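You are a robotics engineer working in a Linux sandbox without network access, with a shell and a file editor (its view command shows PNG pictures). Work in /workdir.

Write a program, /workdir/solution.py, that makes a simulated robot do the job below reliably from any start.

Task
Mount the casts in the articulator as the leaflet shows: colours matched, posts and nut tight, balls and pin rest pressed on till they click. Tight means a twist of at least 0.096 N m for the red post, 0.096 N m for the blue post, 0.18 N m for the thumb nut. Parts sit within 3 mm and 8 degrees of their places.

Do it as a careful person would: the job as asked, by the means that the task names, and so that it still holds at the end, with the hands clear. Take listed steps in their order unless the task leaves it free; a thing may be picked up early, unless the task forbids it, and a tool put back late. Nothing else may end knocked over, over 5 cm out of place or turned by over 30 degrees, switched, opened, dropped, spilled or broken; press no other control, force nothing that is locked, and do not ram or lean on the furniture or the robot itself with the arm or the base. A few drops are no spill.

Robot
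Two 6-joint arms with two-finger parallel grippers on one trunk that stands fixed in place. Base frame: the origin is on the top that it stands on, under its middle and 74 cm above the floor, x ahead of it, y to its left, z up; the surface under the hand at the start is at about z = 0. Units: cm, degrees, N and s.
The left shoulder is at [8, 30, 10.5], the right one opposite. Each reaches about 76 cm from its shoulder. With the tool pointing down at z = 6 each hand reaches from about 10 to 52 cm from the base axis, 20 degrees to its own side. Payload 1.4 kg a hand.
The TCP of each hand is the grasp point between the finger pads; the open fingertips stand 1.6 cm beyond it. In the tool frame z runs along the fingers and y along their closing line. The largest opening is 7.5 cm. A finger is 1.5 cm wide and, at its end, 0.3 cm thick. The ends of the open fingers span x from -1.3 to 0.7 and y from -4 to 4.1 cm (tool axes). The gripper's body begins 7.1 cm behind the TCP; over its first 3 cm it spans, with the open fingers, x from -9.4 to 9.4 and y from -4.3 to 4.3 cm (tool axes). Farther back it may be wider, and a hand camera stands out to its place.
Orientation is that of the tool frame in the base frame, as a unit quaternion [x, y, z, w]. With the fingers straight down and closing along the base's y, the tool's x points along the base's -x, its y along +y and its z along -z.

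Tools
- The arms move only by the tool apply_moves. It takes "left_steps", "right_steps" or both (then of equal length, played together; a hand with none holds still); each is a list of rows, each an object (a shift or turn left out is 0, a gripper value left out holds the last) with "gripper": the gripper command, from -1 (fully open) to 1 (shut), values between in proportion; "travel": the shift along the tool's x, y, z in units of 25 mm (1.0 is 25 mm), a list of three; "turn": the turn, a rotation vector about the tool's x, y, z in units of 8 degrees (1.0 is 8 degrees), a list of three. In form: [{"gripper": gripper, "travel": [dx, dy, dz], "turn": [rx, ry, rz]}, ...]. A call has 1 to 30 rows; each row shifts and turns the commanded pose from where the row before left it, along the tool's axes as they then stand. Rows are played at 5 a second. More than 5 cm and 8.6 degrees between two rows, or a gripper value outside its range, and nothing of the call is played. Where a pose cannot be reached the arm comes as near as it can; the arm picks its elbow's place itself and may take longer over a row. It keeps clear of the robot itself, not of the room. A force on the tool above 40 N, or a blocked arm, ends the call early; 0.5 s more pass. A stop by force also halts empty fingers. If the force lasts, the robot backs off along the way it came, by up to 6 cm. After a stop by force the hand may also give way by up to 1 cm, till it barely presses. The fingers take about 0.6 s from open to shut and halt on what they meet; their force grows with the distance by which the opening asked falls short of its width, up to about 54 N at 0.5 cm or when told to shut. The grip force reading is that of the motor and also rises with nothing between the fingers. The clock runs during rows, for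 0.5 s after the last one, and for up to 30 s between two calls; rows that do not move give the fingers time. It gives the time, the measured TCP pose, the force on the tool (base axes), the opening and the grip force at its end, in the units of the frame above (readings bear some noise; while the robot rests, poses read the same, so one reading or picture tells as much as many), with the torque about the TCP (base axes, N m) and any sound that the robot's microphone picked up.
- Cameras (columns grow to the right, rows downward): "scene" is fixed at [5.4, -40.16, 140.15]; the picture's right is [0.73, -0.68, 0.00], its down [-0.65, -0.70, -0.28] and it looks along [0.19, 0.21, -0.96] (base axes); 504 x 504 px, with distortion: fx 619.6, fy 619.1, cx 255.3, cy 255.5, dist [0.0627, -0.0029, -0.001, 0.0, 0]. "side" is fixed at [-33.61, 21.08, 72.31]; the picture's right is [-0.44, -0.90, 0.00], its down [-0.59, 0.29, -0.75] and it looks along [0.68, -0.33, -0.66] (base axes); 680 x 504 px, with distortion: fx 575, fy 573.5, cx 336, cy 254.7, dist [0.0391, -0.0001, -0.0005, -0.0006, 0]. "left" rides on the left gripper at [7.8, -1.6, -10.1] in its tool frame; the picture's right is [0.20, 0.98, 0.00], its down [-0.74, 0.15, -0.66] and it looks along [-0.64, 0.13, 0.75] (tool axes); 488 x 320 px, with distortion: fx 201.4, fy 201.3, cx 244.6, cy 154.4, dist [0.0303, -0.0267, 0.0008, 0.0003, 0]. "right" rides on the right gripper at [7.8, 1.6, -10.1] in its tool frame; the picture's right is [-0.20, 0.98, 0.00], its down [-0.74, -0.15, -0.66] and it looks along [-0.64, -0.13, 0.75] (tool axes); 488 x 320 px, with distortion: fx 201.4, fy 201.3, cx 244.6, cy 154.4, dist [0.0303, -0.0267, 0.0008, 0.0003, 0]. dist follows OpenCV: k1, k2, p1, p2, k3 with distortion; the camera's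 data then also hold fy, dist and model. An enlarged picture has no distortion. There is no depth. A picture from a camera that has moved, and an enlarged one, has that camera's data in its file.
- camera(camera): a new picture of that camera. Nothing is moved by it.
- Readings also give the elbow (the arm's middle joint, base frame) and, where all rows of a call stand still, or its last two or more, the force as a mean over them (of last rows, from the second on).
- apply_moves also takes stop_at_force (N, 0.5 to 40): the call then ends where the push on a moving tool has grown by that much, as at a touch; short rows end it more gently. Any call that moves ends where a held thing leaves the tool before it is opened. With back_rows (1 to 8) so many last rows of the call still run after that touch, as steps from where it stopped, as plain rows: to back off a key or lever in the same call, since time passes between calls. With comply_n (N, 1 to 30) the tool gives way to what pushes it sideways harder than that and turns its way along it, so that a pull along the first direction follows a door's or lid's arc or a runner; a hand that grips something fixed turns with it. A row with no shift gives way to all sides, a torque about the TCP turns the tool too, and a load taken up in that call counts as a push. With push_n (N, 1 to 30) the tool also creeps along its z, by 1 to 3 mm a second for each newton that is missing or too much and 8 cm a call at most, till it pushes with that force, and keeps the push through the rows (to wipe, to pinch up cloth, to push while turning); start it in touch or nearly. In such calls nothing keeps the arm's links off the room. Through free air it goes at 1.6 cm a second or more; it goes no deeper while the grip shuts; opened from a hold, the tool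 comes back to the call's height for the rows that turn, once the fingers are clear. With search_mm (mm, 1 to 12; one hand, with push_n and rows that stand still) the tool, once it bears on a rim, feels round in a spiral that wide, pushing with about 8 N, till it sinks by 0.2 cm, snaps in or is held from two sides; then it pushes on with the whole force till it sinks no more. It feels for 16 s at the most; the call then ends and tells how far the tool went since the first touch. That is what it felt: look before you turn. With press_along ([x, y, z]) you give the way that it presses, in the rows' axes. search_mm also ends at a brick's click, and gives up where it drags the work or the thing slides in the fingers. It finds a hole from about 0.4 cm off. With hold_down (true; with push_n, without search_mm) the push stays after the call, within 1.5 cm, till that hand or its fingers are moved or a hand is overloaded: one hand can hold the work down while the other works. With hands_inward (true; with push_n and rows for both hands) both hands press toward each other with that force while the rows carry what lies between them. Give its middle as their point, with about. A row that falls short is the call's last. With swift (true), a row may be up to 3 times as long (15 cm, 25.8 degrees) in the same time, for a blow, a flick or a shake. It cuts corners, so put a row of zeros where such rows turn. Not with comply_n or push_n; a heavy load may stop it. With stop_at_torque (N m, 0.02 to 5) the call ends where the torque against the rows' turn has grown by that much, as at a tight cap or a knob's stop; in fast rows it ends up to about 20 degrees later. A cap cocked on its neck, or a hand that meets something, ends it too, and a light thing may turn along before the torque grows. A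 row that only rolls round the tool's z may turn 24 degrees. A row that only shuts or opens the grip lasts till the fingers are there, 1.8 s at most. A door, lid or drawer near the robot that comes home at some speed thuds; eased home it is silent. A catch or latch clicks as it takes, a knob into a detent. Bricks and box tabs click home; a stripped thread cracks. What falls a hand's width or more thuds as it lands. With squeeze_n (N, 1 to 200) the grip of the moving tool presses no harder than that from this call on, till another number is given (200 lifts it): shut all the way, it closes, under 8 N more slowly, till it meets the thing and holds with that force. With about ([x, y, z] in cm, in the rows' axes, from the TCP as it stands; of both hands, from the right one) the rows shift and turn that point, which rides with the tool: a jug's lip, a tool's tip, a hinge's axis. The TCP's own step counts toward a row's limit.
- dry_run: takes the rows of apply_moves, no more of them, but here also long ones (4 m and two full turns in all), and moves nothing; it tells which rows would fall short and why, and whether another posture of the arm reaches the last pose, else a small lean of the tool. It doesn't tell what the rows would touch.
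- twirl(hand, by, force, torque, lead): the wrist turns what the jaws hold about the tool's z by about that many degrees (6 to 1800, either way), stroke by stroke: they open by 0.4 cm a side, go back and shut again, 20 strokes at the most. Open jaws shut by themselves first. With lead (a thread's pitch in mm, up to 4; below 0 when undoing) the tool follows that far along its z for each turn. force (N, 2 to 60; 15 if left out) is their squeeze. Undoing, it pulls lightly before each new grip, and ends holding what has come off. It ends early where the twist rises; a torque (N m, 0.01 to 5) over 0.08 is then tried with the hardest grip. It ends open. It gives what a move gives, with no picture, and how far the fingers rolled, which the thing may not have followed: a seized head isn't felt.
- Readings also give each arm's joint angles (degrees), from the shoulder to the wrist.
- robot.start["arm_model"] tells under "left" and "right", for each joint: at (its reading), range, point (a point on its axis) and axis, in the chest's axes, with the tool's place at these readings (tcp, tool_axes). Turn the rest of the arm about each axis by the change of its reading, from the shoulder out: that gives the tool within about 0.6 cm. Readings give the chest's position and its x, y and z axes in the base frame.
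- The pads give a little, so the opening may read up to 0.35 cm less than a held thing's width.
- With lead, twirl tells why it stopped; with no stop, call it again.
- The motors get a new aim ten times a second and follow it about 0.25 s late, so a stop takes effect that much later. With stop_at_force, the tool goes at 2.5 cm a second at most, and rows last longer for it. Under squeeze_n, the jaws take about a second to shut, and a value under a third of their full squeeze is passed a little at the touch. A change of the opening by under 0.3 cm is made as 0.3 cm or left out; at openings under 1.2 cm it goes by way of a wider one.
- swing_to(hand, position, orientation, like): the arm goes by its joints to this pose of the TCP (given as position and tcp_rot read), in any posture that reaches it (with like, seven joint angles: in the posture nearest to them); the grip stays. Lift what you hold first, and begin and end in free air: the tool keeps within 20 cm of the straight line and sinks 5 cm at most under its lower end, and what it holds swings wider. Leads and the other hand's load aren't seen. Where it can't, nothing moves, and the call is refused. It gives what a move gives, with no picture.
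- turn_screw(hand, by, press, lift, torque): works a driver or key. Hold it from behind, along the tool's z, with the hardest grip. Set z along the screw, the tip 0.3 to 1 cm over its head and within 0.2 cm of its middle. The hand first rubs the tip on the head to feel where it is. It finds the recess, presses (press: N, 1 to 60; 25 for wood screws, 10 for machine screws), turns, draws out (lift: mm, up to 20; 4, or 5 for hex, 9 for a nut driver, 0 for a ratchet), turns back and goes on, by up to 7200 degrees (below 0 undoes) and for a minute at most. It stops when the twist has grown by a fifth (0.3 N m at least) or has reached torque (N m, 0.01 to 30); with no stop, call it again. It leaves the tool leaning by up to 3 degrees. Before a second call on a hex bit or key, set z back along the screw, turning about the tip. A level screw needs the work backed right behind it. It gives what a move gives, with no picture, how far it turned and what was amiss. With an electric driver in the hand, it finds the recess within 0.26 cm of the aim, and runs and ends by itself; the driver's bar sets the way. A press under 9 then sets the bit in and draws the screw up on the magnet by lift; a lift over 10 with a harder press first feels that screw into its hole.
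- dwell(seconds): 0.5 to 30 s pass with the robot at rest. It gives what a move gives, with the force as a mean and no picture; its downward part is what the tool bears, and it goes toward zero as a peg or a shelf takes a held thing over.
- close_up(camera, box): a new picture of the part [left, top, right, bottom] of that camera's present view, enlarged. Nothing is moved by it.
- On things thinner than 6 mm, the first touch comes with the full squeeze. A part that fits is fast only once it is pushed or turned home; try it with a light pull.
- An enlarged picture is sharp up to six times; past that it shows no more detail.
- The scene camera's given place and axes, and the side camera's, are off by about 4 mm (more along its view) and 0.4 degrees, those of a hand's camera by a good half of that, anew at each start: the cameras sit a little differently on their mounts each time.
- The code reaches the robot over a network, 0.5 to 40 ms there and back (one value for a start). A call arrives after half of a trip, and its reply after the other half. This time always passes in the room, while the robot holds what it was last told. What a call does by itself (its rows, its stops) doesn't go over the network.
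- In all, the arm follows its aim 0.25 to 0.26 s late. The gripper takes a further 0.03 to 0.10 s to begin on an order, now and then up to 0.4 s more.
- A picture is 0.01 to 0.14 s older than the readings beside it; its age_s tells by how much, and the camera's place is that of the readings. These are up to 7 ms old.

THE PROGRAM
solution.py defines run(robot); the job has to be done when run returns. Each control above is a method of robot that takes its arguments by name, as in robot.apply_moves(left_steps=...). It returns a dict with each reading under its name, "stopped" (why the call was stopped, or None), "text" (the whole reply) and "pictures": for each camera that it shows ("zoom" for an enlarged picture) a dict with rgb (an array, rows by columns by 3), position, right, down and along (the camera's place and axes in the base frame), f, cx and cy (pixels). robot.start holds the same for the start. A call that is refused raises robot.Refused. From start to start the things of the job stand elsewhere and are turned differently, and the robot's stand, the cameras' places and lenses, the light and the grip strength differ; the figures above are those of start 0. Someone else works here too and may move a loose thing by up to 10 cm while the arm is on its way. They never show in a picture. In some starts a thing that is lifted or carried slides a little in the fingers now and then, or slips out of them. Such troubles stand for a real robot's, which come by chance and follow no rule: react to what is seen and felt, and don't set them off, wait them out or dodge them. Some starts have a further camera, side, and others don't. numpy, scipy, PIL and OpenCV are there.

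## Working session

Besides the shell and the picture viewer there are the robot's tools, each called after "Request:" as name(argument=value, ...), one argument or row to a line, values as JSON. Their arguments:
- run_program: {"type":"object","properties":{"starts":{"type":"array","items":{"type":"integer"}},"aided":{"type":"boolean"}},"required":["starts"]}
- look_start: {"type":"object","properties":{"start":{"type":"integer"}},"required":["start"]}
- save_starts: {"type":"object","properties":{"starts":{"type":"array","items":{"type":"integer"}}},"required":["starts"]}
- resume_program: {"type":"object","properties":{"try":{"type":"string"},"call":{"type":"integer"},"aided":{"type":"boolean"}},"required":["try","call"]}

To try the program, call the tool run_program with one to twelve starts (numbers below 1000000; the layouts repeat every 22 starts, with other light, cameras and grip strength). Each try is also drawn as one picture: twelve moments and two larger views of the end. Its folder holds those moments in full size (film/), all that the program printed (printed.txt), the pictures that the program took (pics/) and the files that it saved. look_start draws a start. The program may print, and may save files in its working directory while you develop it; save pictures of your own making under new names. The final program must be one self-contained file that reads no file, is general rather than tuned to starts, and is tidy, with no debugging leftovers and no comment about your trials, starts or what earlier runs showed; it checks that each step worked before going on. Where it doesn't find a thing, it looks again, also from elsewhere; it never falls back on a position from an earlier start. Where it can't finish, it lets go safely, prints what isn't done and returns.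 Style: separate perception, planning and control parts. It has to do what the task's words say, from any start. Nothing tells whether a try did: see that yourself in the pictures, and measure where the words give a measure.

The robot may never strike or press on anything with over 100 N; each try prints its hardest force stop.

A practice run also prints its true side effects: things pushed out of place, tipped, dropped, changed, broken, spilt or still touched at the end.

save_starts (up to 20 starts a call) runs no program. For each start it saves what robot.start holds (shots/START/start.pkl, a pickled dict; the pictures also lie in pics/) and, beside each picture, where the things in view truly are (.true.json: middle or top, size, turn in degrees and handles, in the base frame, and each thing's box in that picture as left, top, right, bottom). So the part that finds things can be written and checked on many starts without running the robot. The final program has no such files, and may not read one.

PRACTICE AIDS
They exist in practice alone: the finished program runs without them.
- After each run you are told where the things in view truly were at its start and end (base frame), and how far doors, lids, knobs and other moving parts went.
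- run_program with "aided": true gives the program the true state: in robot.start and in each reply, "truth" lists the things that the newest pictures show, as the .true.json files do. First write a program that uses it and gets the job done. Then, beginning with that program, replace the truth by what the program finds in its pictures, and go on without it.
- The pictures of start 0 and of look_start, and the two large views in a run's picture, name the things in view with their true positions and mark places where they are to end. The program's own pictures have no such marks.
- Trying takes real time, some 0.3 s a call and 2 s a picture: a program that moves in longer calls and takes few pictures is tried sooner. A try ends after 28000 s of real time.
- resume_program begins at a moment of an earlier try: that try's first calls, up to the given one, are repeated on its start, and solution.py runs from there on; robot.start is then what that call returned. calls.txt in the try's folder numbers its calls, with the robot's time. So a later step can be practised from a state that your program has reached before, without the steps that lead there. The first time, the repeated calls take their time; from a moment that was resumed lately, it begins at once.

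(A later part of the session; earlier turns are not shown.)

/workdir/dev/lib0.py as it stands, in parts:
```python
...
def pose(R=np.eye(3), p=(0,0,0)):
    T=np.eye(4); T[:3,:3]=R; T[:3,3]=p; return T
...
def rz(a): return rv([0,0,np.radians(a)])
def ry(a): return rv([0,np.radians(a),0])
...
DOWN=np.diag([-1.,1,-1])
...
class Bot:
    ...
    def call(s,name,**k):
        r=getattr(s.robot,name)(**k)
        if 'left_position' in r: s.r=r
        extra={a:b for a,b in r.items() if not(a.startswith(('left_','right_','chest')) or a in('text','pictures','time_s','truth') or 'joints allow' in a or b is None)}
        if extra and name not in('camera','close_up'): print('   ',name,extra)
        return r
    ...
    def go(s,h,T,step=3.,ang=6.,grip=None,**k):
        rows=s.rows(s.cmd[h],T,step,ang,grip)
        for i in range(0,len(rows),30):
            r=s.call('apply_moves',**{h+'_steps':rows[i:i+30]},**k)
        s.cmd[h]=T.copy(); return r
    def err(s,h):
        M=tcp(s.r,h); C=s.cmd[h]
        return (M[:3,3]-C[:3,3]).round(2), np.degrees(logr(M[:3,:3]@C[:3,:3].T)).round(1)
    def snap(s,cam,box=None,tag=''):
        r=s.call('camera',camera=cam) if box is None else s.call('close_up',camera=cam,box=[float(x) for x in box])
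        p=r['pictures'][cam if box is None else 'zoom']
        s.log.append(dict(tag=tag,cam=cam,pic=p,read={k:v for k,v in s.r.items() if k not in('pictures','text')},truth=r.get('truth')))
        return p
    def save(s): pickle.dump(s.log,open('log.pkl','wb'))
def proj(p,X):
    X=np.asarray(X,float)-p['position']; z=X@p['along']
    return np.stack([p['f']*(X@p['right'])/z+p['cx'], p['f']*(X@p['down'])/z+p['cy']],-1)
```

Request:
run_program(
  starts=[0],
  aided=true,
)

```text
start 0: the program ran to its end; ended at 30 s after 34 calls; force stops 0; side effects: none; picture: runs/005_start0/film.png
truly, at the start (base frame, cm): articulator base middle [28.4, -14.0, 1.4], turned 133.0 degrees; cross beam middle [20.0, 4.5, 0.5], turned -37.0 degrees; green mounting plate middle [32.3, -31.3, 0.8], turned 88.0 degrees; lower cast middle [43.5, -34.8, 1.9], turned -36.0 degrees; wax bite middle [54.3, -37.9, 0.5], turned 23.0 degrees; upper cast middle [40.5, -20.6, 2.2], turned -38.0 degrees; orange mounting plate middle [50.8, -27.2, 1.5], turned -53.0 degrees; upper arm middle [25.6, 13.9, 0.8], turned 46.0 degrees; incisal pin middle [14.9, -0.8, 7.0], turned -42.0 degrees; red post middle [7.3, 6.1, 5.2], turned -42.0 degrees; red hinge ball middle [36.5, -2.9, 0.9], turned -45.0 degrees; blue post middle [11.2, 2.6, 5.2], turned -42.0 degrees; blue hinge ball middle [12.9, 23.7, 0.9], turned 106.0 degrees; pin rest middle [-3.0, -16.5, 0.6], turned -21.0 degrees; thumb nut middle [65.7, -39.3, 0.8], turned 62.0 degrees; wax box middle [26.2, 43.1, 2.0], turned -50.0 degrees
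truly, at the end (base frame, cm): articulator base middle [28.4, -14.0, 1.4], turned 133.0 degrees; cross beam middle [20.0, 4.5, 0.5], turned -37.0 degrees; green mounting plate middle [32.3, -31.3, 0.8], turned 88.0 degrees; lower cast middle [43.5, -34.8, 1.9], turned -36.0 degrees; wax bite middle [54.3, -37.9, 0.5], turned 23.0 degrees; upper cast middle [40.5, -20.6, 2.2], turned -38.0 degrees; orange mounting plate middle [50.8, -27.2, 1.5], turned -53.0 degrees; upper arm middle [25.6, 13.9, 0.8], turned 46.0 degrees; incisal pin middle [14.9, -0.8, 7.0], turned -42.0 degrees; red post middle [7.3, 6.1, 5.2], turned -42.0 degrees; red hinge ball middle [36.5, -2.9, 0.9], turned -45.0 degrees; blue post middle [11.2, 2.6, 5.2], turned -42.0 degrees; blue hinge ball middle [12.9, 23.7, 0.9], turned 106.0 degrees; pin rest middle [-3.0, -16.5, 0.6], turned -21.0 degrees; thumb nut middle [65.7, -39.3, 0.8], turned 62.0 degrees; wax box middle [26.2, 43.1, 2.0], turned -50.0 degrees
ax1 1 13.2 (array([0.06, 0.03, 0.02]), array([0.2, 0.5, 0.2])) [1.4, 0.5, 1.2] [-0.02, 0.02, 0.04] [-0.01  0.01 -0.04]
ax1 1 13.9 (array([-0.04, -0.01, -0.06]), array([0.2, 0.5, 0.3])) [1.3, 0.4, 1.0] [-0.02, 0.03, 0.02] [-0.05 -0.02  0.01]
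ax1 1 14.6 (array([-0.06, -0.07, -0.06]), array([0.2, 0.6, 0.3])) [1.1, 0.7, 0.1] [0.04, -0.01, 0.02] [-0.04 -0.01 -0.03]
ax1 1 15.3 (array([-0.08, -0.01, -0.07]), array([0.2, 0.6, 0.3])) [-0.9, -0.8, -0.6] [0.0, 0.03, 0.03] [-0.01  0.03  0.01]
ax1 -1 16.1 (array([-0.1 ,  0.09, -0.07]), array([0.2, 0.5, 0.3])) [1.9, -0.9, -1.3] [0.02, -0.06, 0.05] [-0.03  0.02  0.02]
ax1 -1 16.8 (array([-0.09,  0.1 , -0.01]), array([0.2, 0.3, 0.1])) [1.2, 0.5, 0.6] [0.04, 0.0, -0.01] [ 0.01  0.03 -0.01]
ax1 -1 17.5 (array([-0.12,  0.12, -0.04]), array([0.2, 0.5, 0.1])) [0.5, 0.9, -0.5] [0.05, -0.05, -0.08] [-0.02  0.   -0.01]
ax1 -1 18.3 (array([-0.06,  0.09, -0.06]), array([0.2, 0.3, 0.1])) [1.5, 1.2, 0.4] [0.0, 0.03, 0.01] [-0.01 -0.    0.  ]
ax2 1 19.0 (array([-0.06,  0.1 , -0.16]), array([0.2, 0.5, 0.1])) [1.1, 1.1, 0.5] [0.0, 0.0, -0.03] [-0.02  0.03  0.  ]
ax2 1 19.7 (array([-0.03,  0.09, -0.21]), array([0.2, 0.3, 0. ])) [-0.1, 0.3, -0.4] [0.01, -0.02, -0.04] [-0.    0.01 -0.01]
ax2 1 20.4 (array([-0.05,  0.08, -0.24]), array([0.2, 0.3, 0. ])) [0.0, 0.0, -0.5] [0.04, -0.02, -0.05] [-0.02  0.01 -0.03]
ax2 1 21.2 (array([-0.02,  0.  , -0.2 ]), array([0.2, 0.3, 0. ])) [-5.0, -0.3, -2.5] [0.03, -0.07, -0.07] [-0.03 -0.01  0.01]
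ax2 -1 21.9 (array([ 0.05,  0.02, -0.11]), array([0.2, 0.2, 0.1])) [-0.3, 0.1, -1.5] [0.02, -0.02, -0.01] [ 0.02  0.03 -0.01]
ax2 -1 22.6 (array([ 0.07,  0.02, -0.02]), array([0.2, 0.2, 0. ])) [0.6, 0.3, 0.9] [0.0, -0.01, -0.02] [-0.    0.03  0.  ]
ax2 -1 23.4 (array([0.06, 0.02, 0.08]), array([0.2, 0.2, 0. ])) [0.8, 1.0, -0.1] [0.01, 0.01, -0.04] [0.01 0.03 0.  ]
ax2 -1 24.1 (array([-0.02,  0.06,  0.05]), array([0.2, 0.5, 0.1])) [1.2, -0.2, 0.9] [0.04, 0.02, -0.02] [-0.04 -0.03 -0.02]
    apply_moves {'right hand out of reach, approached as far as the arm can': 'row 3 (row 3: joint 4 at its end (1 is at the shoulder); short by 1.7 cm and 0.0 degrees)'}
up 25.2 (array([-0.02,  0.07, -4.16]), array([ 0.3, -0.3,  0.2])) [-1.2, -0.7, -0.6] [0.02, -0.04, -0.01] [0.01 0.01 0.02]
back 26.6 (array([ 0.02,  0.03, -3.89]), array([ 0.3, -0.2,  0.1])) [1.3, 1.1, 2.5] [-0.03, 0.05, -0.02] [0.02 0.02 0.  ]
dw 30.1 (array([-0.01,  0.02, -3.88]), array([ 0.3, -0.1,  0.1])) [0.5, 0.6, 0.8] [0.02, 0.02, -0.02] [0.01 0.02 0.  ]
```

```bash
cd /workdir; cat $(ls -d runs/* | tail -1)/printed.txt | sed 's/array//g'
```

```text
start 0.0 (([0., 0., 0.]), ([0., 0., 0.])) [1.3, -0.4, -0.4] [0.02, -0.03, 0.03] [-0.01 -0.   -0.03]
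go 1.4 (([-0.07,  0.03, -0.01]), ([0.2, 0.5, 0.3])) [3.8, -0.1, 0.9] [0.01, 0.1, 0.04] [-0.05  0.03 -0.04]
dw 2.4 (([-0.09,  0.02, -0.02]), ([0.2, 0.6, 0.3])) [1.0, -0.2, 1.3] [0.04, 0.01, 0.01] [-0.02 -0.   -0.03]
dw 3.4 (([-0.09,  0.02, -0.02]), ([0.2, 0.6, 0.3])) [1.5, -0.4, 0.5] [0.0, 0.07, 0.01] [-0.02 -0.   -0.03]
dw 4.4 (([-0.09,  0.02, -0.02]), ([0.2, 0.6, 0.3])) [1.2, -0.3, 0.1] [0.03, 0.06, 0.03] [-0.02 -0.   -0.03]
zero 5.1 (([-0.09,  0.02, -0.02]), ([0.2, 0.6, 0.3])) [1.4, -0.2, 0.8] [0.0, 0.02, 0.04] [-0.02 -0.   -0.03]
zero 5.9 (([-0.1 ,  0.02, -0.02]), ([0.2, 0.6, 0.3])) [2.3, -0.3, -0.6] [0.02, 0.0, 0.01] [-0.01 -0.   -0.03]
zero 6.6 (([-0.1 ,  0.02, -0.02]), ([0.2, 0.6, 0.3])) [1.4, -0.3, 0.5] [0.03, 0.04, 0.0] [-0.01 -0.   -0.03]
ax0 1 7.3 (([-0.18, -0.02, -0.03]), ([0.2, 0.6, 0.2])) [0.0, -1.0, -0.1] [0.01, 0.02, 0.0] [-0.02 -0.01 -0.02]
ax0 1 8.1 (([-0.28,  0.  , -0.03]), ([0.2, 0.6, 0.2])) [-1.2, -0.7, -0.6] [0.02, 0.04, 0.03] [-0.03  0.02 -0.02]
ax0 1 8.8 (([-0.25,  0.02, -0.05]), ([0.2, 0.5, 0.2])) [-1.1, -1.1, 0.0] [0.0, 0.0, 0.01] [-0.02  0.02 -0.01]
ax0 1 9.5 (([-0.3 ,  0.07, -0.01]), ([0.2, 0.5, 0.3])) [-5.1, -1.6, -2.8] [0.03, -0.06, 0.06] [ 0.01  0.03 -0.01]
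ax0 -1 10.2 (([-0.11,  0.04,  0.01]), ([0.2, 0.5, 0.2])) [-1.3, 0.5, -0.6] [0.04, 0.03, 0.01] [-0.02 -0.03 -0.04]
ax0 -1 11.0 (([-0.01,  0.04,  0.02]), ([0.2, 0.5, 0.2])) [0.8, 1.1, 0.7] [-0.02, 0.04, 0.03] [-0.02 -0.03 -0.05]
ax0 -1 11.7 (([0.05, 0.09, 0.  ]), ([0.2, 0.5, 0.2])) [2.3, 0.0, 0.9] [-0.01, 0.01, 0.02] [ 0.01 -0.03  0.01]
ax0 -1 12.4 (([0.13, 0.1 , 0.03]), ([0.2, 0.3, 0.3])) [4.4, 1.1, 2.2] [0.01, 0.08, 0.1] [-0.03 -0.    0.02]
ax1 1 13.2 (([0.06, 0.03, 0.02]), ([0.2, 0.5, 0.2])) [1.4, 0.5, 1.2] [-0.02, 0.02, 0.04] [-0.01  0.01 -0.04]
ax1 1 13.9 (([-0.04, -0.01, -0.06]), ([0.2, 0.5, 0.3])) [1.3, 0.4, 1.0] [-0.02, 0.03, 0.02] [-0.05 -0.02  0.01]
ax1 1 14.6 (([-0.06, -0.07, -0.06]), ([0.2, 0.6, 0.3])) [1.1, 0.7, 0.1] [0.04, -0.01, 0.02] [-0.04 -0.01 -0.03]
ax1 1 15.3 (([-0.08, -0.01, -0.07]), ([0.2, 0.6, 0.3])) [-0.9, -0.8, -0.6] [0.0, 0.03, 0.03] [-0.01  0.03  0.01]
ax1 -1 16.1 (([-0.1 ,  0.09, -0.07]), ([0.2, 0.5, 0.3])) [1.9, -0.9, -1.3] [0.02, -0.06, 0.05] [-0.03  0.02  0.02]
ax1 -1 16.8 (([-0.09,  0.1 , -0.01]), ([0.2, 0.3, 0.1])) [1.2, 0.5, 0.6] [0.04, 0.0, -0.01] [ 0.01  0.03 -0.01]
ax1 -1 17.5 (([-0.12,  0.12, -0.04]), ([0.2, 0.5, 0.1])) [0.5, 0.9, -0.5] [0.05, -0.05, -0.08] [-0.02  0.   -0.01]
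ax1 -1 18.3 (([-0.06,  0.09, -0.06]), ([0.2, 0.3, 0.1])) [1.5, 1.2, 0.4] [0.0, 0.03, 0.01] [-0.01 -0.    0.  ]
ax2 1 19.0 (([-0.06,  0.1 , -0.16]), ([0.2, 0.5, 0.1])) [1.1, 1.1, 0.5] [0.0, 0.0, -0.03] [-0.02  0.03  0.  ]
ax2 1 19.7 (([-0.03,  0.09, -0.21]), ([0.2, 0.3, 0. ])) [-0.1, 0.3, -0.4] [0.01, -0.02, -0.04] [-0.    0.01 -0.01]
ax2 1 20.4 (([-0.05,  0.08, -0.24]), ([0.2, 0.3, 0. ])) [0.0, 0.0, -0.5] [0.04, -0.02, -0.05] [-0.02  0.01 -0.03]
ax2 1 21.2 (([-0.02,  0.  , -0.2 ]), ([0.2, 0.3, 0. ])) [-5.0, -0.3, -2.5] [0.03, -0.07, -0.07] [-0.03 -0.01  0.01]
ax2 -1 21.9 (([ 0.05,  0.02, -0.11]), ([0.2, 0.2, 0.1])) [-0.3, 0.1, -1.5] [0.02, -0.02, -0.01] [ 0.02  0.03 -0.01]
ax2 -1 22.6 (([ 0.07,  0.02, -0.02]), ([0.2, 0.2, 0. ])) [0.6, 0.3, 0.9] [0.0, -0.01, -0.02] [-0.    0.03  0.  ]
ax2 -1 23.4 (([0.06, 0.02, 0.08]), ([0.2, 0.2, 0. ])) [0.8, 1.0, -0.1] [0.01, 0.01, -0.04] [0.01 0.03 0.  ]
ax2 -1 24.1 (([-0.02,  0.06,  0.05]), ([0.2, 0.5, 0.1])) [1.2, -0.2, 0.9] [0.04, 0.02, -0.02] [-0.04 -0.03 -0.02]
    apply_moves {'right hand out of reach, approached as far as the arm can': 'row 3 (row 3: joint 4 at its end (1 is at the shoulder); short by 1.7 cm and 0.0 degrees)'}
up 25.2 (([-0.02,  0.07, -4.16]), ([ 0.3, -0.3,  0.2])) [-1.2, -0.7, -0.6] [0.02, -0.04, -0.01] [0.01 0.01 0.02]
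back 26.6 (([ 0.02,  0.03, -3.89]), ([ 0.3, -0.2,  0.1])) [1.3, 1.1, 2.5] [-0.03, 0.05, -0.02] [0.02 0.02 0.  ]
dw 30.1 (([-0.01,  0.02, -3.88]), ([ 0.3, -0.1,  0.1])) [0.5, 0.6, 0.8] [0.02, 0.02, -0.02] [0.01 0.02 0.  ]
```

```bash
cd /workdir/dev && cat > ../solution.py <<'EOF'
import sys; sys.path.insert(0,'/workdir/dev')
from lib0 import *
def run(robot):
    b=Bot(robot)
    T={t['name']:t for t in robot.start['truth']}
    for cam in('scene','side'):
        p=robot.start['pictures'][cam]; H,W=p['rgb'].shape[:2]
        for n,t in T.items():
            if n in('wax box','leaflet'): continue
            c=proj(p,t['centre']); d=np.linalg.norm(np.array(t['centre'])-p['position'])
            s=max(H/12,p['f']*.62*np.linalg.norm(t['size'])/d)
            if not(0<c[0]<W and 0<c[1]<H): continue
            try: b.snap(cam,[c[0]-s*W/H,c[1]-s,c[0]+s*W/H,c[1]+s],n)
            except robot.Refused as e: print(n,e)
    b.save()
EOF
```

```text
(no output)
```

Request:
run_program(
  starts=[4,9,15],
  aided=true,
)

```text
start 4: the program ran to its end; ended at 1 s after 32 calls; force stops 0; side effects: none; picture: runs/006_start4/film.png
truly, at the start (base frame, cm): articulator base middle [26.9, 25.1, 1.4], turned 176.0 degrees; cross beam middle [52.4, 31.1, 0.5], turned -120.0 degrees; green mounting plate middle [18.0, 10.0, 0.8], turned 153.0 degrees; lower cast middle [5.8, 11.2, 1.9], turned -161.0 degrees; wax bite middle [3.0, -10.0, 0.5], turned -120.0 degrees; upper cast middle [17.1, -4.3, 2.2], turned 130.0 degrees; orange mounting plate middle [34.4, 8.4, 1.5], turned 125.0 degrees; upper arm middle [61.5, 22.7, 0.8], turned 135.0 degrees; incisal pin middle [42.7, 38.3, 7.0], turned -146.0 degrees; red post middle [51.2, 44.0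, 5.2], turned -146.0 degrees; red hinge ball middle [27.7, -1.9, 0.9], turned -95.0 degrees; blue post middle [46.9, 41.1, 5.2], turned -146.0 degrees; blue hinge ball middle [66.2, 48.3, 0.9], turned 67.0 degrees; pin rest middle [43.4, 49.9, 0.6], turned -141.0 degrees; thumb nut middle [24.0, -10.5, 0.8], turned 17.0 degrees; putty base tub middle [21.9, -37.5, 3.8], turned -125.0 degrees
truly, at the end (base frame, cm): articulator base middle [26.9, 25.1, 1.4], turned 176.0 degrees; cross beam middle [52.4, 31.1, 0.5], turned -120.0 degrees; green mounting plate middle [18.0, 10.0, 0.8], turned 153.0 degrees; lower cast middle [5.8, 11.2, 1.9], turned -161.0 degrees; wax bite middle [3.0, -10.0, 0.5], turned -120.0 degrees; upper cast middle [17.1, -4.3, 2.2], turned 130.0 degrees; orange mounting plate middle [34.4, 8.4, 1.5], turned 125.0 degrees; upper arm middle [61.5, 22.7, 0.8], turned 135.0 degrees; incisal pin middle [42.7, 38.3, 7.0], turned -146.0 degrees; red post middle [51.2, 44.0, 5.2], turned -146.0 degrees; red hinge ball middle [27.7, -1.9, 0.9], turned -95.0 degrees; blue post middle [46.9, 41.1, 5.2], turned -146.0 degrees; blue hinge ball middle [66.2, 48.3, 0.9], turned 67.0 degrees; pin rest middle [43.4, 49.9, 0.6], turned -141.0 degrees; thumb nut middle [24.0, -10.5, 0.8], turned 17.0 degrees; putty base tub middle [21.9, -37.5, 3.8], turned -125.0 degrees

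start 9: the program ran to its end; ended at 1 s after 31 calls; force stops 0; side effects: none; picture: runs/006_start9/film.png
truly, at the start (base frame, cm): articulator base middle [22.7, 26.1, 1.4], turned 140.0 degrees; cross beam middle [43.6, 30.9, 0.5], turned -104.0 degrees; green mounting plate middle [4.7, -13.6, 0.8], turned -74.0 degrees; lower cast middle [23.7, -1.1, 1.9], turned 56.0 degrees; wax bite middle [9.0, 11.8, 0.5], turned -75.0 degrees; upper cast middle [15.4, 2.8, 2.2], turned 48.0 degrees; orange mounting plate middle [29.1, 11.4, 1.5], turned -81.0 degrees; upper arm middle [64.7, 28.7, 0.8], turned 65.0 degrees; incisal pin middle [35.9, 38.2, 7.0], turned -133.0 degrees; red post middle [42.9, 45.6, 5.2], turned -133.0 degrees; red hinge ball middle [14.1, -19.4, 0.9], turned 156.0 degrees; blue post middle [39.4, 41.8, 5.2], turned -133.0 degrees; blue hinge ball middle [37.1, 13.6, 0.9], turned 167.0 degrees; pin rest middle [51.8, 49.7, 0.6], turned 82.0 degrees; thumb nut middle [21.2, 8.7, 0.8], turned -172.0 degrees; putty base tub middle [21.9, -37.5, 3.8], turned -125.0 degrees
truly, at the end (base frame, cm): articulator base middle [22.7, 26.1, 1.4], turned 140.0 degrees; cross beam middle [43.6, 30.9, 0.5], turned -104.0 degrees; green mounting plate middle [4.7, -13.6, 0.8], turned -74.0 degrees; lower cast middle [23.7, -1.1, 1.9], turned 56.0 degrees; wax bite middle [9.0, 11.8, 0.5], turned -75.0 degrees; upper cast middle [15.4, 2.8, 2.2], turned 48.0 degrees; orange mounting plate middle [29.1, 11.4, 1.5], turned -81.0 degrees; upper arm middle [64.7, 28.7, 0.8], turned 65.0 degrees; incisal pin middle [35.9, 38.2, 7.0], turned -133.0 degrees; red post middle [42.9, 45.6, 5.2], turned -133.0 degrees; red hinge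 ball middle [14.1, -19.4, 0.9], turned 156.0 degrees; blue post middle [39.4, 41.8, 5.2], turned -133.0 degrees; blue hinge ball middle [37.1, 13.6, 0.9], turned 167.0 degrees; pin rest middle [51.8, 49.7, 0.6], turned 82.0 degrees; thumb nut middle [21.2, 8.7, 0.8], turned -172.0 degrees; putty base tub middle [21.9, -37.5, 3.8], turned -125.0 degrees
putty base tub 718.7497843817378 is not a number from 0 to 680

start 15: the program ran to its end; ended at 0 s after 32 calls; force stops 0; side effects: none; picture: runs/006_start15/film.png
truly, at the start (base frame, cm): articulator base middle [36.2, 14.3, 1.4], turned 122.0 degrees; cross beam middle [55.4, 29.2, 0.5], turned -151.0 degrees; green mounting plate middle [17.7, 21.9, 0.8], turned -94.0 degrees; lower cast middle [26.3, 33.0, 1.9], turned -31.0 degrees; wax bite middle [15.9, 8.1, 0.5], turned -48.0 degrees; upper cast middle [26.8, 1.5, 2.2], turned -123.0 degrees; orange mounting plate middle [4.8, 8.4, 1.5], turned -139.0 degrees; upper arm middle [73.5, 34.6, 0.8], turned 53.0 degrees; incisal pin middle [44.1, 37.1, 7.0], turned -109.0 degrees; red post middle [47.5, 46.7, 5.2], turned -109.0 degrees; red hinge ball middle [24.3, -7.5, 0.9], turned 178.0 degrees; blue post middle [45.8, 41.8, 5.2], turned -109.0 degrees; blue hinge ball middle [62.7, 41.5, 0.9], turned -35.0 degrees; pin rest middle [63.6, 18.1, 0.6], turned 104.0 degrees; thumb nut middle [23.7, -22.5, 0.8], turned -60.0 degrees; putty base tub middle [21.9, -37.5, 3.8], turned -125.0 degrees
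truly, at the end (base frame, cm): articulator base middle [36.2, 14.3, 1.4], turned 122.0 degrees; cross beam middle [55.4, 29.2, 0.5], turned -151.0 degrees; green mounting plate middle [17.7, 21.9, 0.8], turned -94.0 degrees; lower cast middle [26.3, 33.0, 1.9], turned -31.0 degrees; wax bite middle [15.9, 8.1, 0.5], turned -48.0 degrees; upper cast middle [26.8, 1.5, 2.2], turned -123.0 degrees; orange mounting plate middle [4.8, 8.4, 1.5], turned -139.0 degrees; upper arm middle [73.5, 34.6, 0.8], turned 53.0 degrees; incisal pin middle [44.1, 37.1, 7.0], turned -109.0 degrees; red post middle [47.5, 46.7, 5.2], turned -109.0 degrees; red hinge ball middle [24.3, -7.5, 0.9], turned 178.0 degrees; blue post middle [45.8, 41.8, 5.2], turned -109.0 degrees; blue hinge ball middle [62.7, 41.5, 0.9], turned -35.0 degrees; pin rest middle [63.6, 18.1, 0.6], turned 104.0 degrees; thumb nut middle [23.7, -22.5, 0.8], turned -60.0 degrees; putty base tub middle [21.9, -37.5, 3.8], turned -125.0 degrees
putty base tub 528.230236661255 is not a number from 0 to 504
```

```bash
cd /workdir/dev && cat > rect.py <<'EOF'
from lib0 import *
def load(run): return pickle.load(open(f'/workdir/runs/{run}/log.pkl','rb'))
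def rect(p,T,xr,yr,ppc=60,grid=1,plane='xy',off=0):
    xs=np.arange(xr[0],xr[1],1/ppc); ys=np.arange(yr[1],yr[0],-1/ppc)
    X,Y=np.meshgrid(xs,ys); Z=np.full_like(X,off)
    L={'xy':(X,Y,Z),'xz':(X,Z,Y),'yz':(Z,X,Y)}[plane]
    P=np.stack(L,-1)@T[:3,:3].T+T[:3,3]
    uv=proj(p,P).astype(np.float32)
    im=cv2.remap(np.ascontiguousarray(p['rgb'][:,:,::-1]),uv[...,0]-.5,uv[...,1]-.5,cv2.INTER_CUBIC)
    for x in np.arange(np.ceil(xr[0]/grid)*grid,xr[1],grid):
        for y in np.arange(np.ceil(yr[0]/grid)*grid,yr[1],grid):
            u=int(round((x-xr[0])*ppc)); v=int(round((yr[1]-y)*ppc))
            cv2.circle(im,(u,v),1 if (abs(x)+abs(y))>1e-6 else 3,(0,255,255),-1)
    return im
def tile(ims,n):
    h=max(i.shape[0] for i in ims); w=max(i.shape[1] for i in ims)
    ims=[cv2.copyMakeBorder(i,0,h-i.shape[0],0,w-i.shape[1],0) for i in ims]
    while len(ims)%n: ims.append(np.zeros_like(ims[0]))
    return np.vstack([np.hstack(ims[i:i+n]) for i in range(0,len(ims),n)])
def out(im,name='m1'): cv2.imwrite(f'/workdir/pics/{name}.png',im)
def truthT(e,name=None):
    t=[t for t in e['truth'] if t['name']==(name or e['tag'])][0]
    return pose(rz(t['yaw']),t['centre'][:2]+[0])
EOF
cat > t1.py <<'EOF'
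from rect import *
L=load('006_start4')
g=lambda n,c='scene':[e for e in L if e['tag']==n and e['cam']==c][0]
ims=[]
for n,z in(('articulator base',1.4),('upper arm',1.0)):
    e=g(n); ims.append(rect(e['pic'],truthT(e),(-8.5,8.5),(-9,9),50,off=z))
out(tile(ims,2))
EOF
python3 t1.py
```

```text
(no output)
```

View /workdir/pics/m1.png

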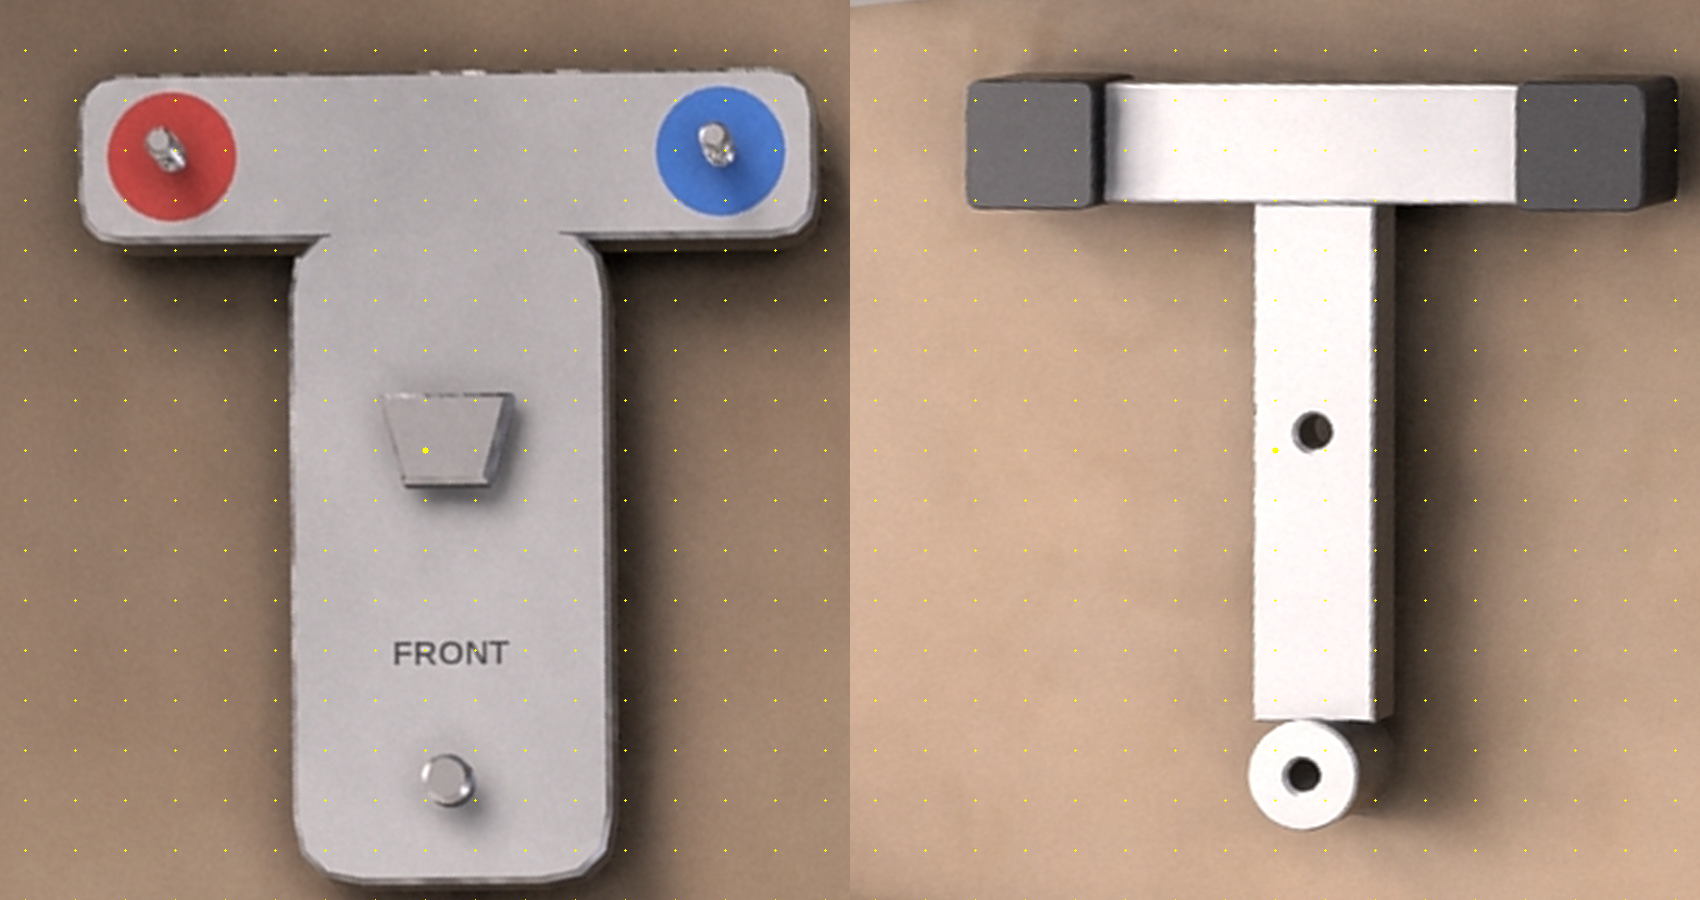

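```bash
cd /workdir/dev && cat > t1.py <<'EOF'
from rect import *
L=load('006_start4')
g=lambda n,c='scene':[e for e in L if e['tag']==n and e['cam']==c][0]
ims=[]
for n,z in(('green mounting plate',1.0),('lower cast',2.3),('wax bite',1.0),('upper cast',3.7),('orange mounting plate',1.0),('pin rest',1.2),('thumb nut',1.6),('red hinge ball',.9)):
    e=g(n); ims.append(rect(e['pic'],truthT(e),(-4,4),(-4,4),60,off=z))
out(tile(ims,4))
EOF
python3 t1.py
```

```text
(no output)
```

View /workdir/pics/m1.png

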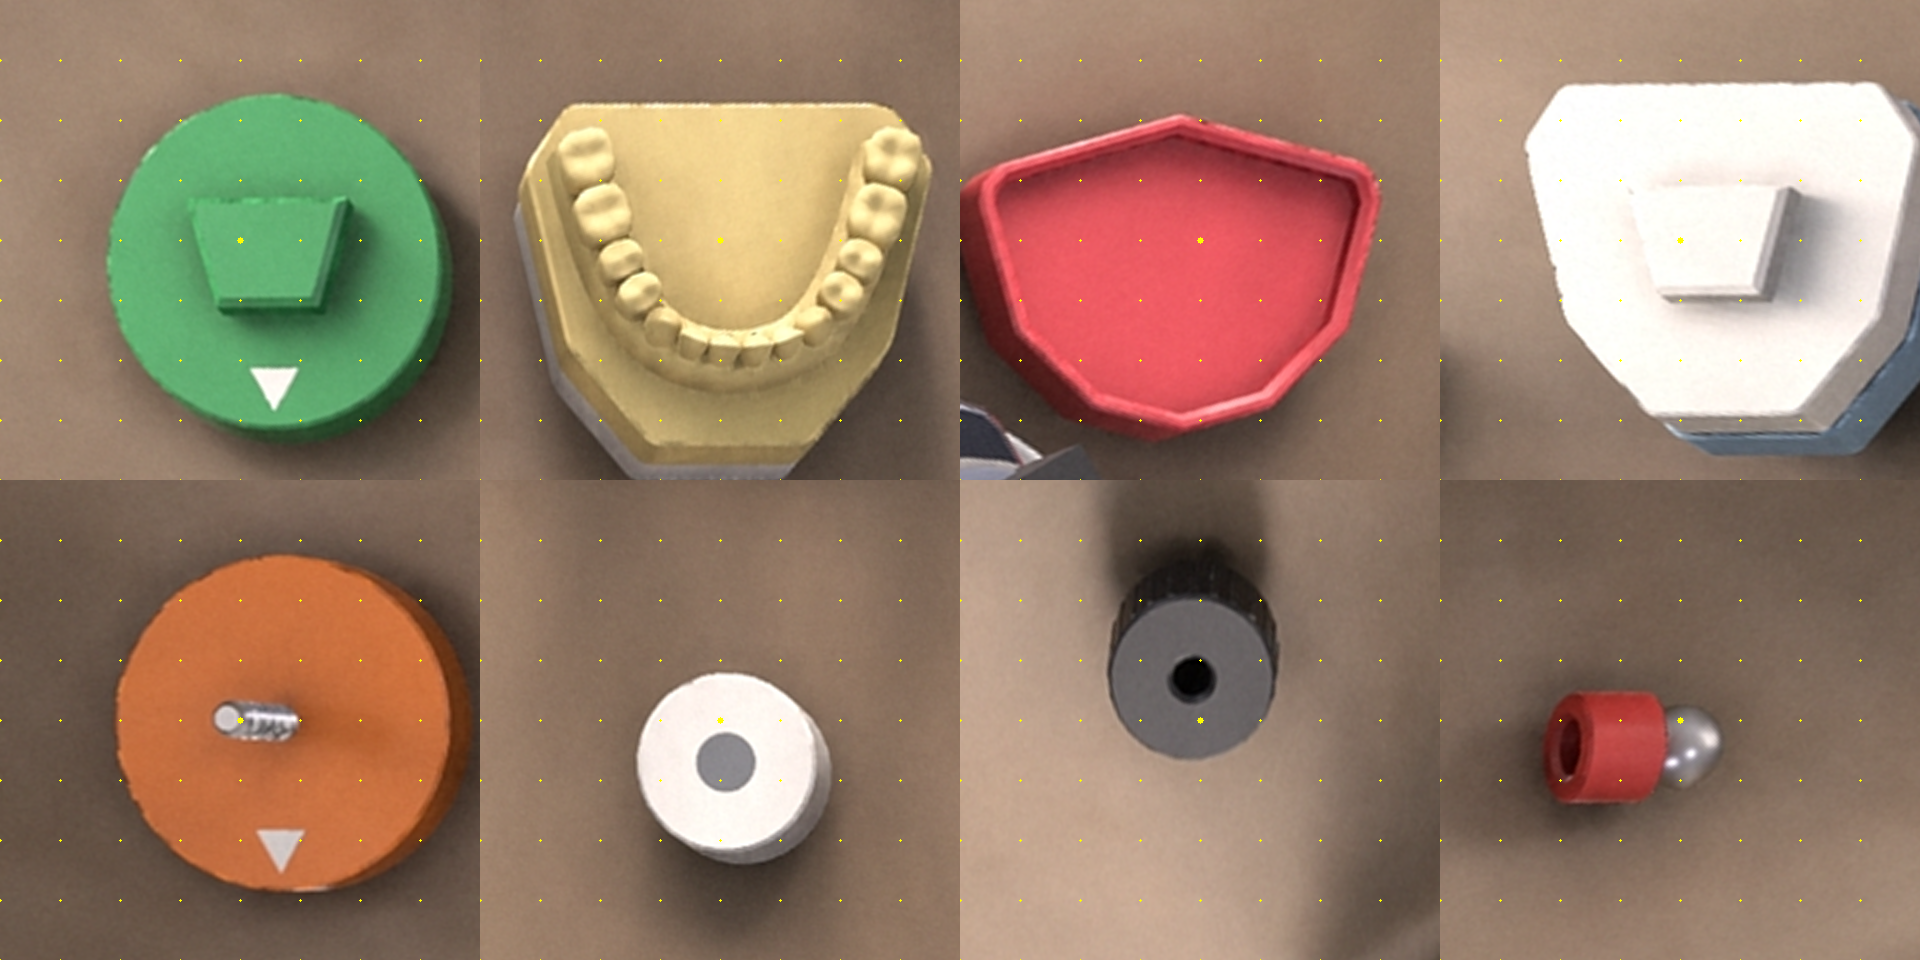

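```bash
cd /workdir/dev && cat > ../solution.py <<'EOF'
import sys; sys.path.insert(0,'/workdir/dev')
from lib0 import *
def run(robot):
    b=Bot(robot); h='left'
    p=robot.start['pictures']['scene']
    def zoom(cam,X,rad,tag):
        p=robot.start['pictures'][cam] if cam in('scene','side') else None
        H,W=p['rgb'].shape[:2]
        c=proj(p,X); s=max(H/12,p['f']*rad/np.linalg.norm(X-p['position']))
        b.snap(cam,[max(0,c[0]-s*W/H),max(0,c[1]-s),min(W,c[0]+s*W/H),min(H,c[1]+s)],tag)
    R=rz(-10)@ry(-88)@DOWN
    b.go(h,pose(rz(-10)@ry(-45)@DOWN,(42,26,25)))
    for roll,g in((0,-1),(0,1),(0,0),(90,0),(-90,0)):
        T=pose(R@rz(roll),(50,24,30)); b.go(h,T,grip=g); b.call('dwell',seconds=1)
        print(b.err(h),b.r['left_grip_width'])
        X=T[:3,3]-T[:3,2]*9
        zoom('scene',X,16,f'{roll}_{g}'); zoom('side',X,16,f'{roll}_{g}')
        b.snap('left',None,f'{roll}_{g}')
    b.save()
EOF
```

```text
(no output)
```

Request:
run_program(
  starts=[14],
)

```text
start 14: the program ran to its end; ended at 26 s after 26 calls; force stops 0; side effects: none; picture: runs/007_start14/film.png
truly, at the start (base frame, cm): articulator base middle [29.4, 17.4, 1.4], turned -141.0 degrees; cross beam middle [50.1, 25.9, 0.5], turned -129.0 degrees; green mounting plate middle [11.9, 11.5, 0.8], turned 90.0 degrees; lower cast middle [10.1, -9.0, 1.9], turned 133.0 degrees; wax bite middle [23.2, -21.0, 0.5], turned -22.0 degrees; upper cast middle [34.5, -6.6, 2.2], turned -131.0 degrees; orange mounting plate middle [24.6, 1.3, 1.5], turned -49.0 degrees; upper arm middle [55.9, 15.6, 0.8], turned -45.0 degrees; incisal pin middle [41.4, 27.4, 7.0], turned -120.0 degrees; red post middle [46.6, 36.3, 5.2], turned -120.0 degrees; red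 hinge ball middle [15.9, -5.7, 0.9], turned 105.0 degrees; blue post middle [44.0, 31.8, 5.2], turned -120.0 degrees; blue hinge ball middle [43.3, 41.6, 0.9], turned -110.0 degrees; pin rest middle [63.0, 29.4, 0.6], turned -107.0 degrees; thumb nut middle [37.2, 0.8, 0.8], turned -120.0 degrees; parts board middle [44.0, 31.8, 2.1], turned -120.0 degrees
truly, at the end (base frame, cm): articulator base middle [29.4, 17.4, 1.4], turned -141.0 degrees; cross beam middle [50.1, 25.9, 0.5], turned -129.0 degrees; green mounting plate middle [11.9, 11.5, 0.8], turned 90.0 degrees; lower cast middle [10.1, -9.0, 1.9], turned 133.0 degrees; wax bite middle [23.2, -21.0, 0.5], turned -22.0 degrees; upper cast middle [34.5, -6.6, 2.2], turned -131.0 degrees; orange mounting plate middle [24.6, 1.3, 1.5], turned -49.0 degrees; upper arm middle [55.9, 15.6, 0.8], turned -45.0 degrees; incisal pin middle [41.4, 27.4, 7.0], turned -120.0 degrees; red post middle [46.6, 36.3, 5.2], turned -120.0 degrees; red hinge ball middle [15.9, -5.7, 0.9], turned 105.0 degrees; blue post middle [44.0, 31.8, 5.2], turned -120.0 degrees; blue hinge ball middle [43.3, 41.6, 0.9], turned -110.0 degrees; pin rest middle [63.0, 29.4, 0.6], turned -107.0 degrees; thumb nut middle [37.2, 0.8, 0.8], turned -120.0 degrees; putty base tub middle [21.9, -44.5, 3.8], turned -125.0 degrees
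(array([-0.14,  0.02,  0.35]), array([ 0.1, -0.5, -0.1])) 7.5
(array([-0.15,  0.01,  0.13]), array([ 0.2,  0.1, -0.1])) 0.0
(array([-0.12,  0.05,  0.17]), array([0.2, 0. , 0.1])) 3.81
(array([-0.06,  0.09,  0.13]), array([-0.3, -0. , -0.1])) 3.81
(array([-0.1 , -0.06,  0.13]), array([ 0.2, -0.2, -0.2])) 3.81
```

```bash
cd /workdir/dev && cat > t1.py <<'EOF'
from rect import *
L=load('007_start14')
ims=[]
for e in L:
    if e['cam']!='scene' or e['tag'] in('0_0','-90_0'): continue
    T=tcp(e['read'],'left')
    ims.append(rect(e['pic'],T,(-12,12),(-26,3),27,grid=2,plane='yz' if e['tag'][0]=='0' else 'xz',off=0))
out(tile(ims,3))
EOF
python3 t1.py
```

```text
(no output)
```

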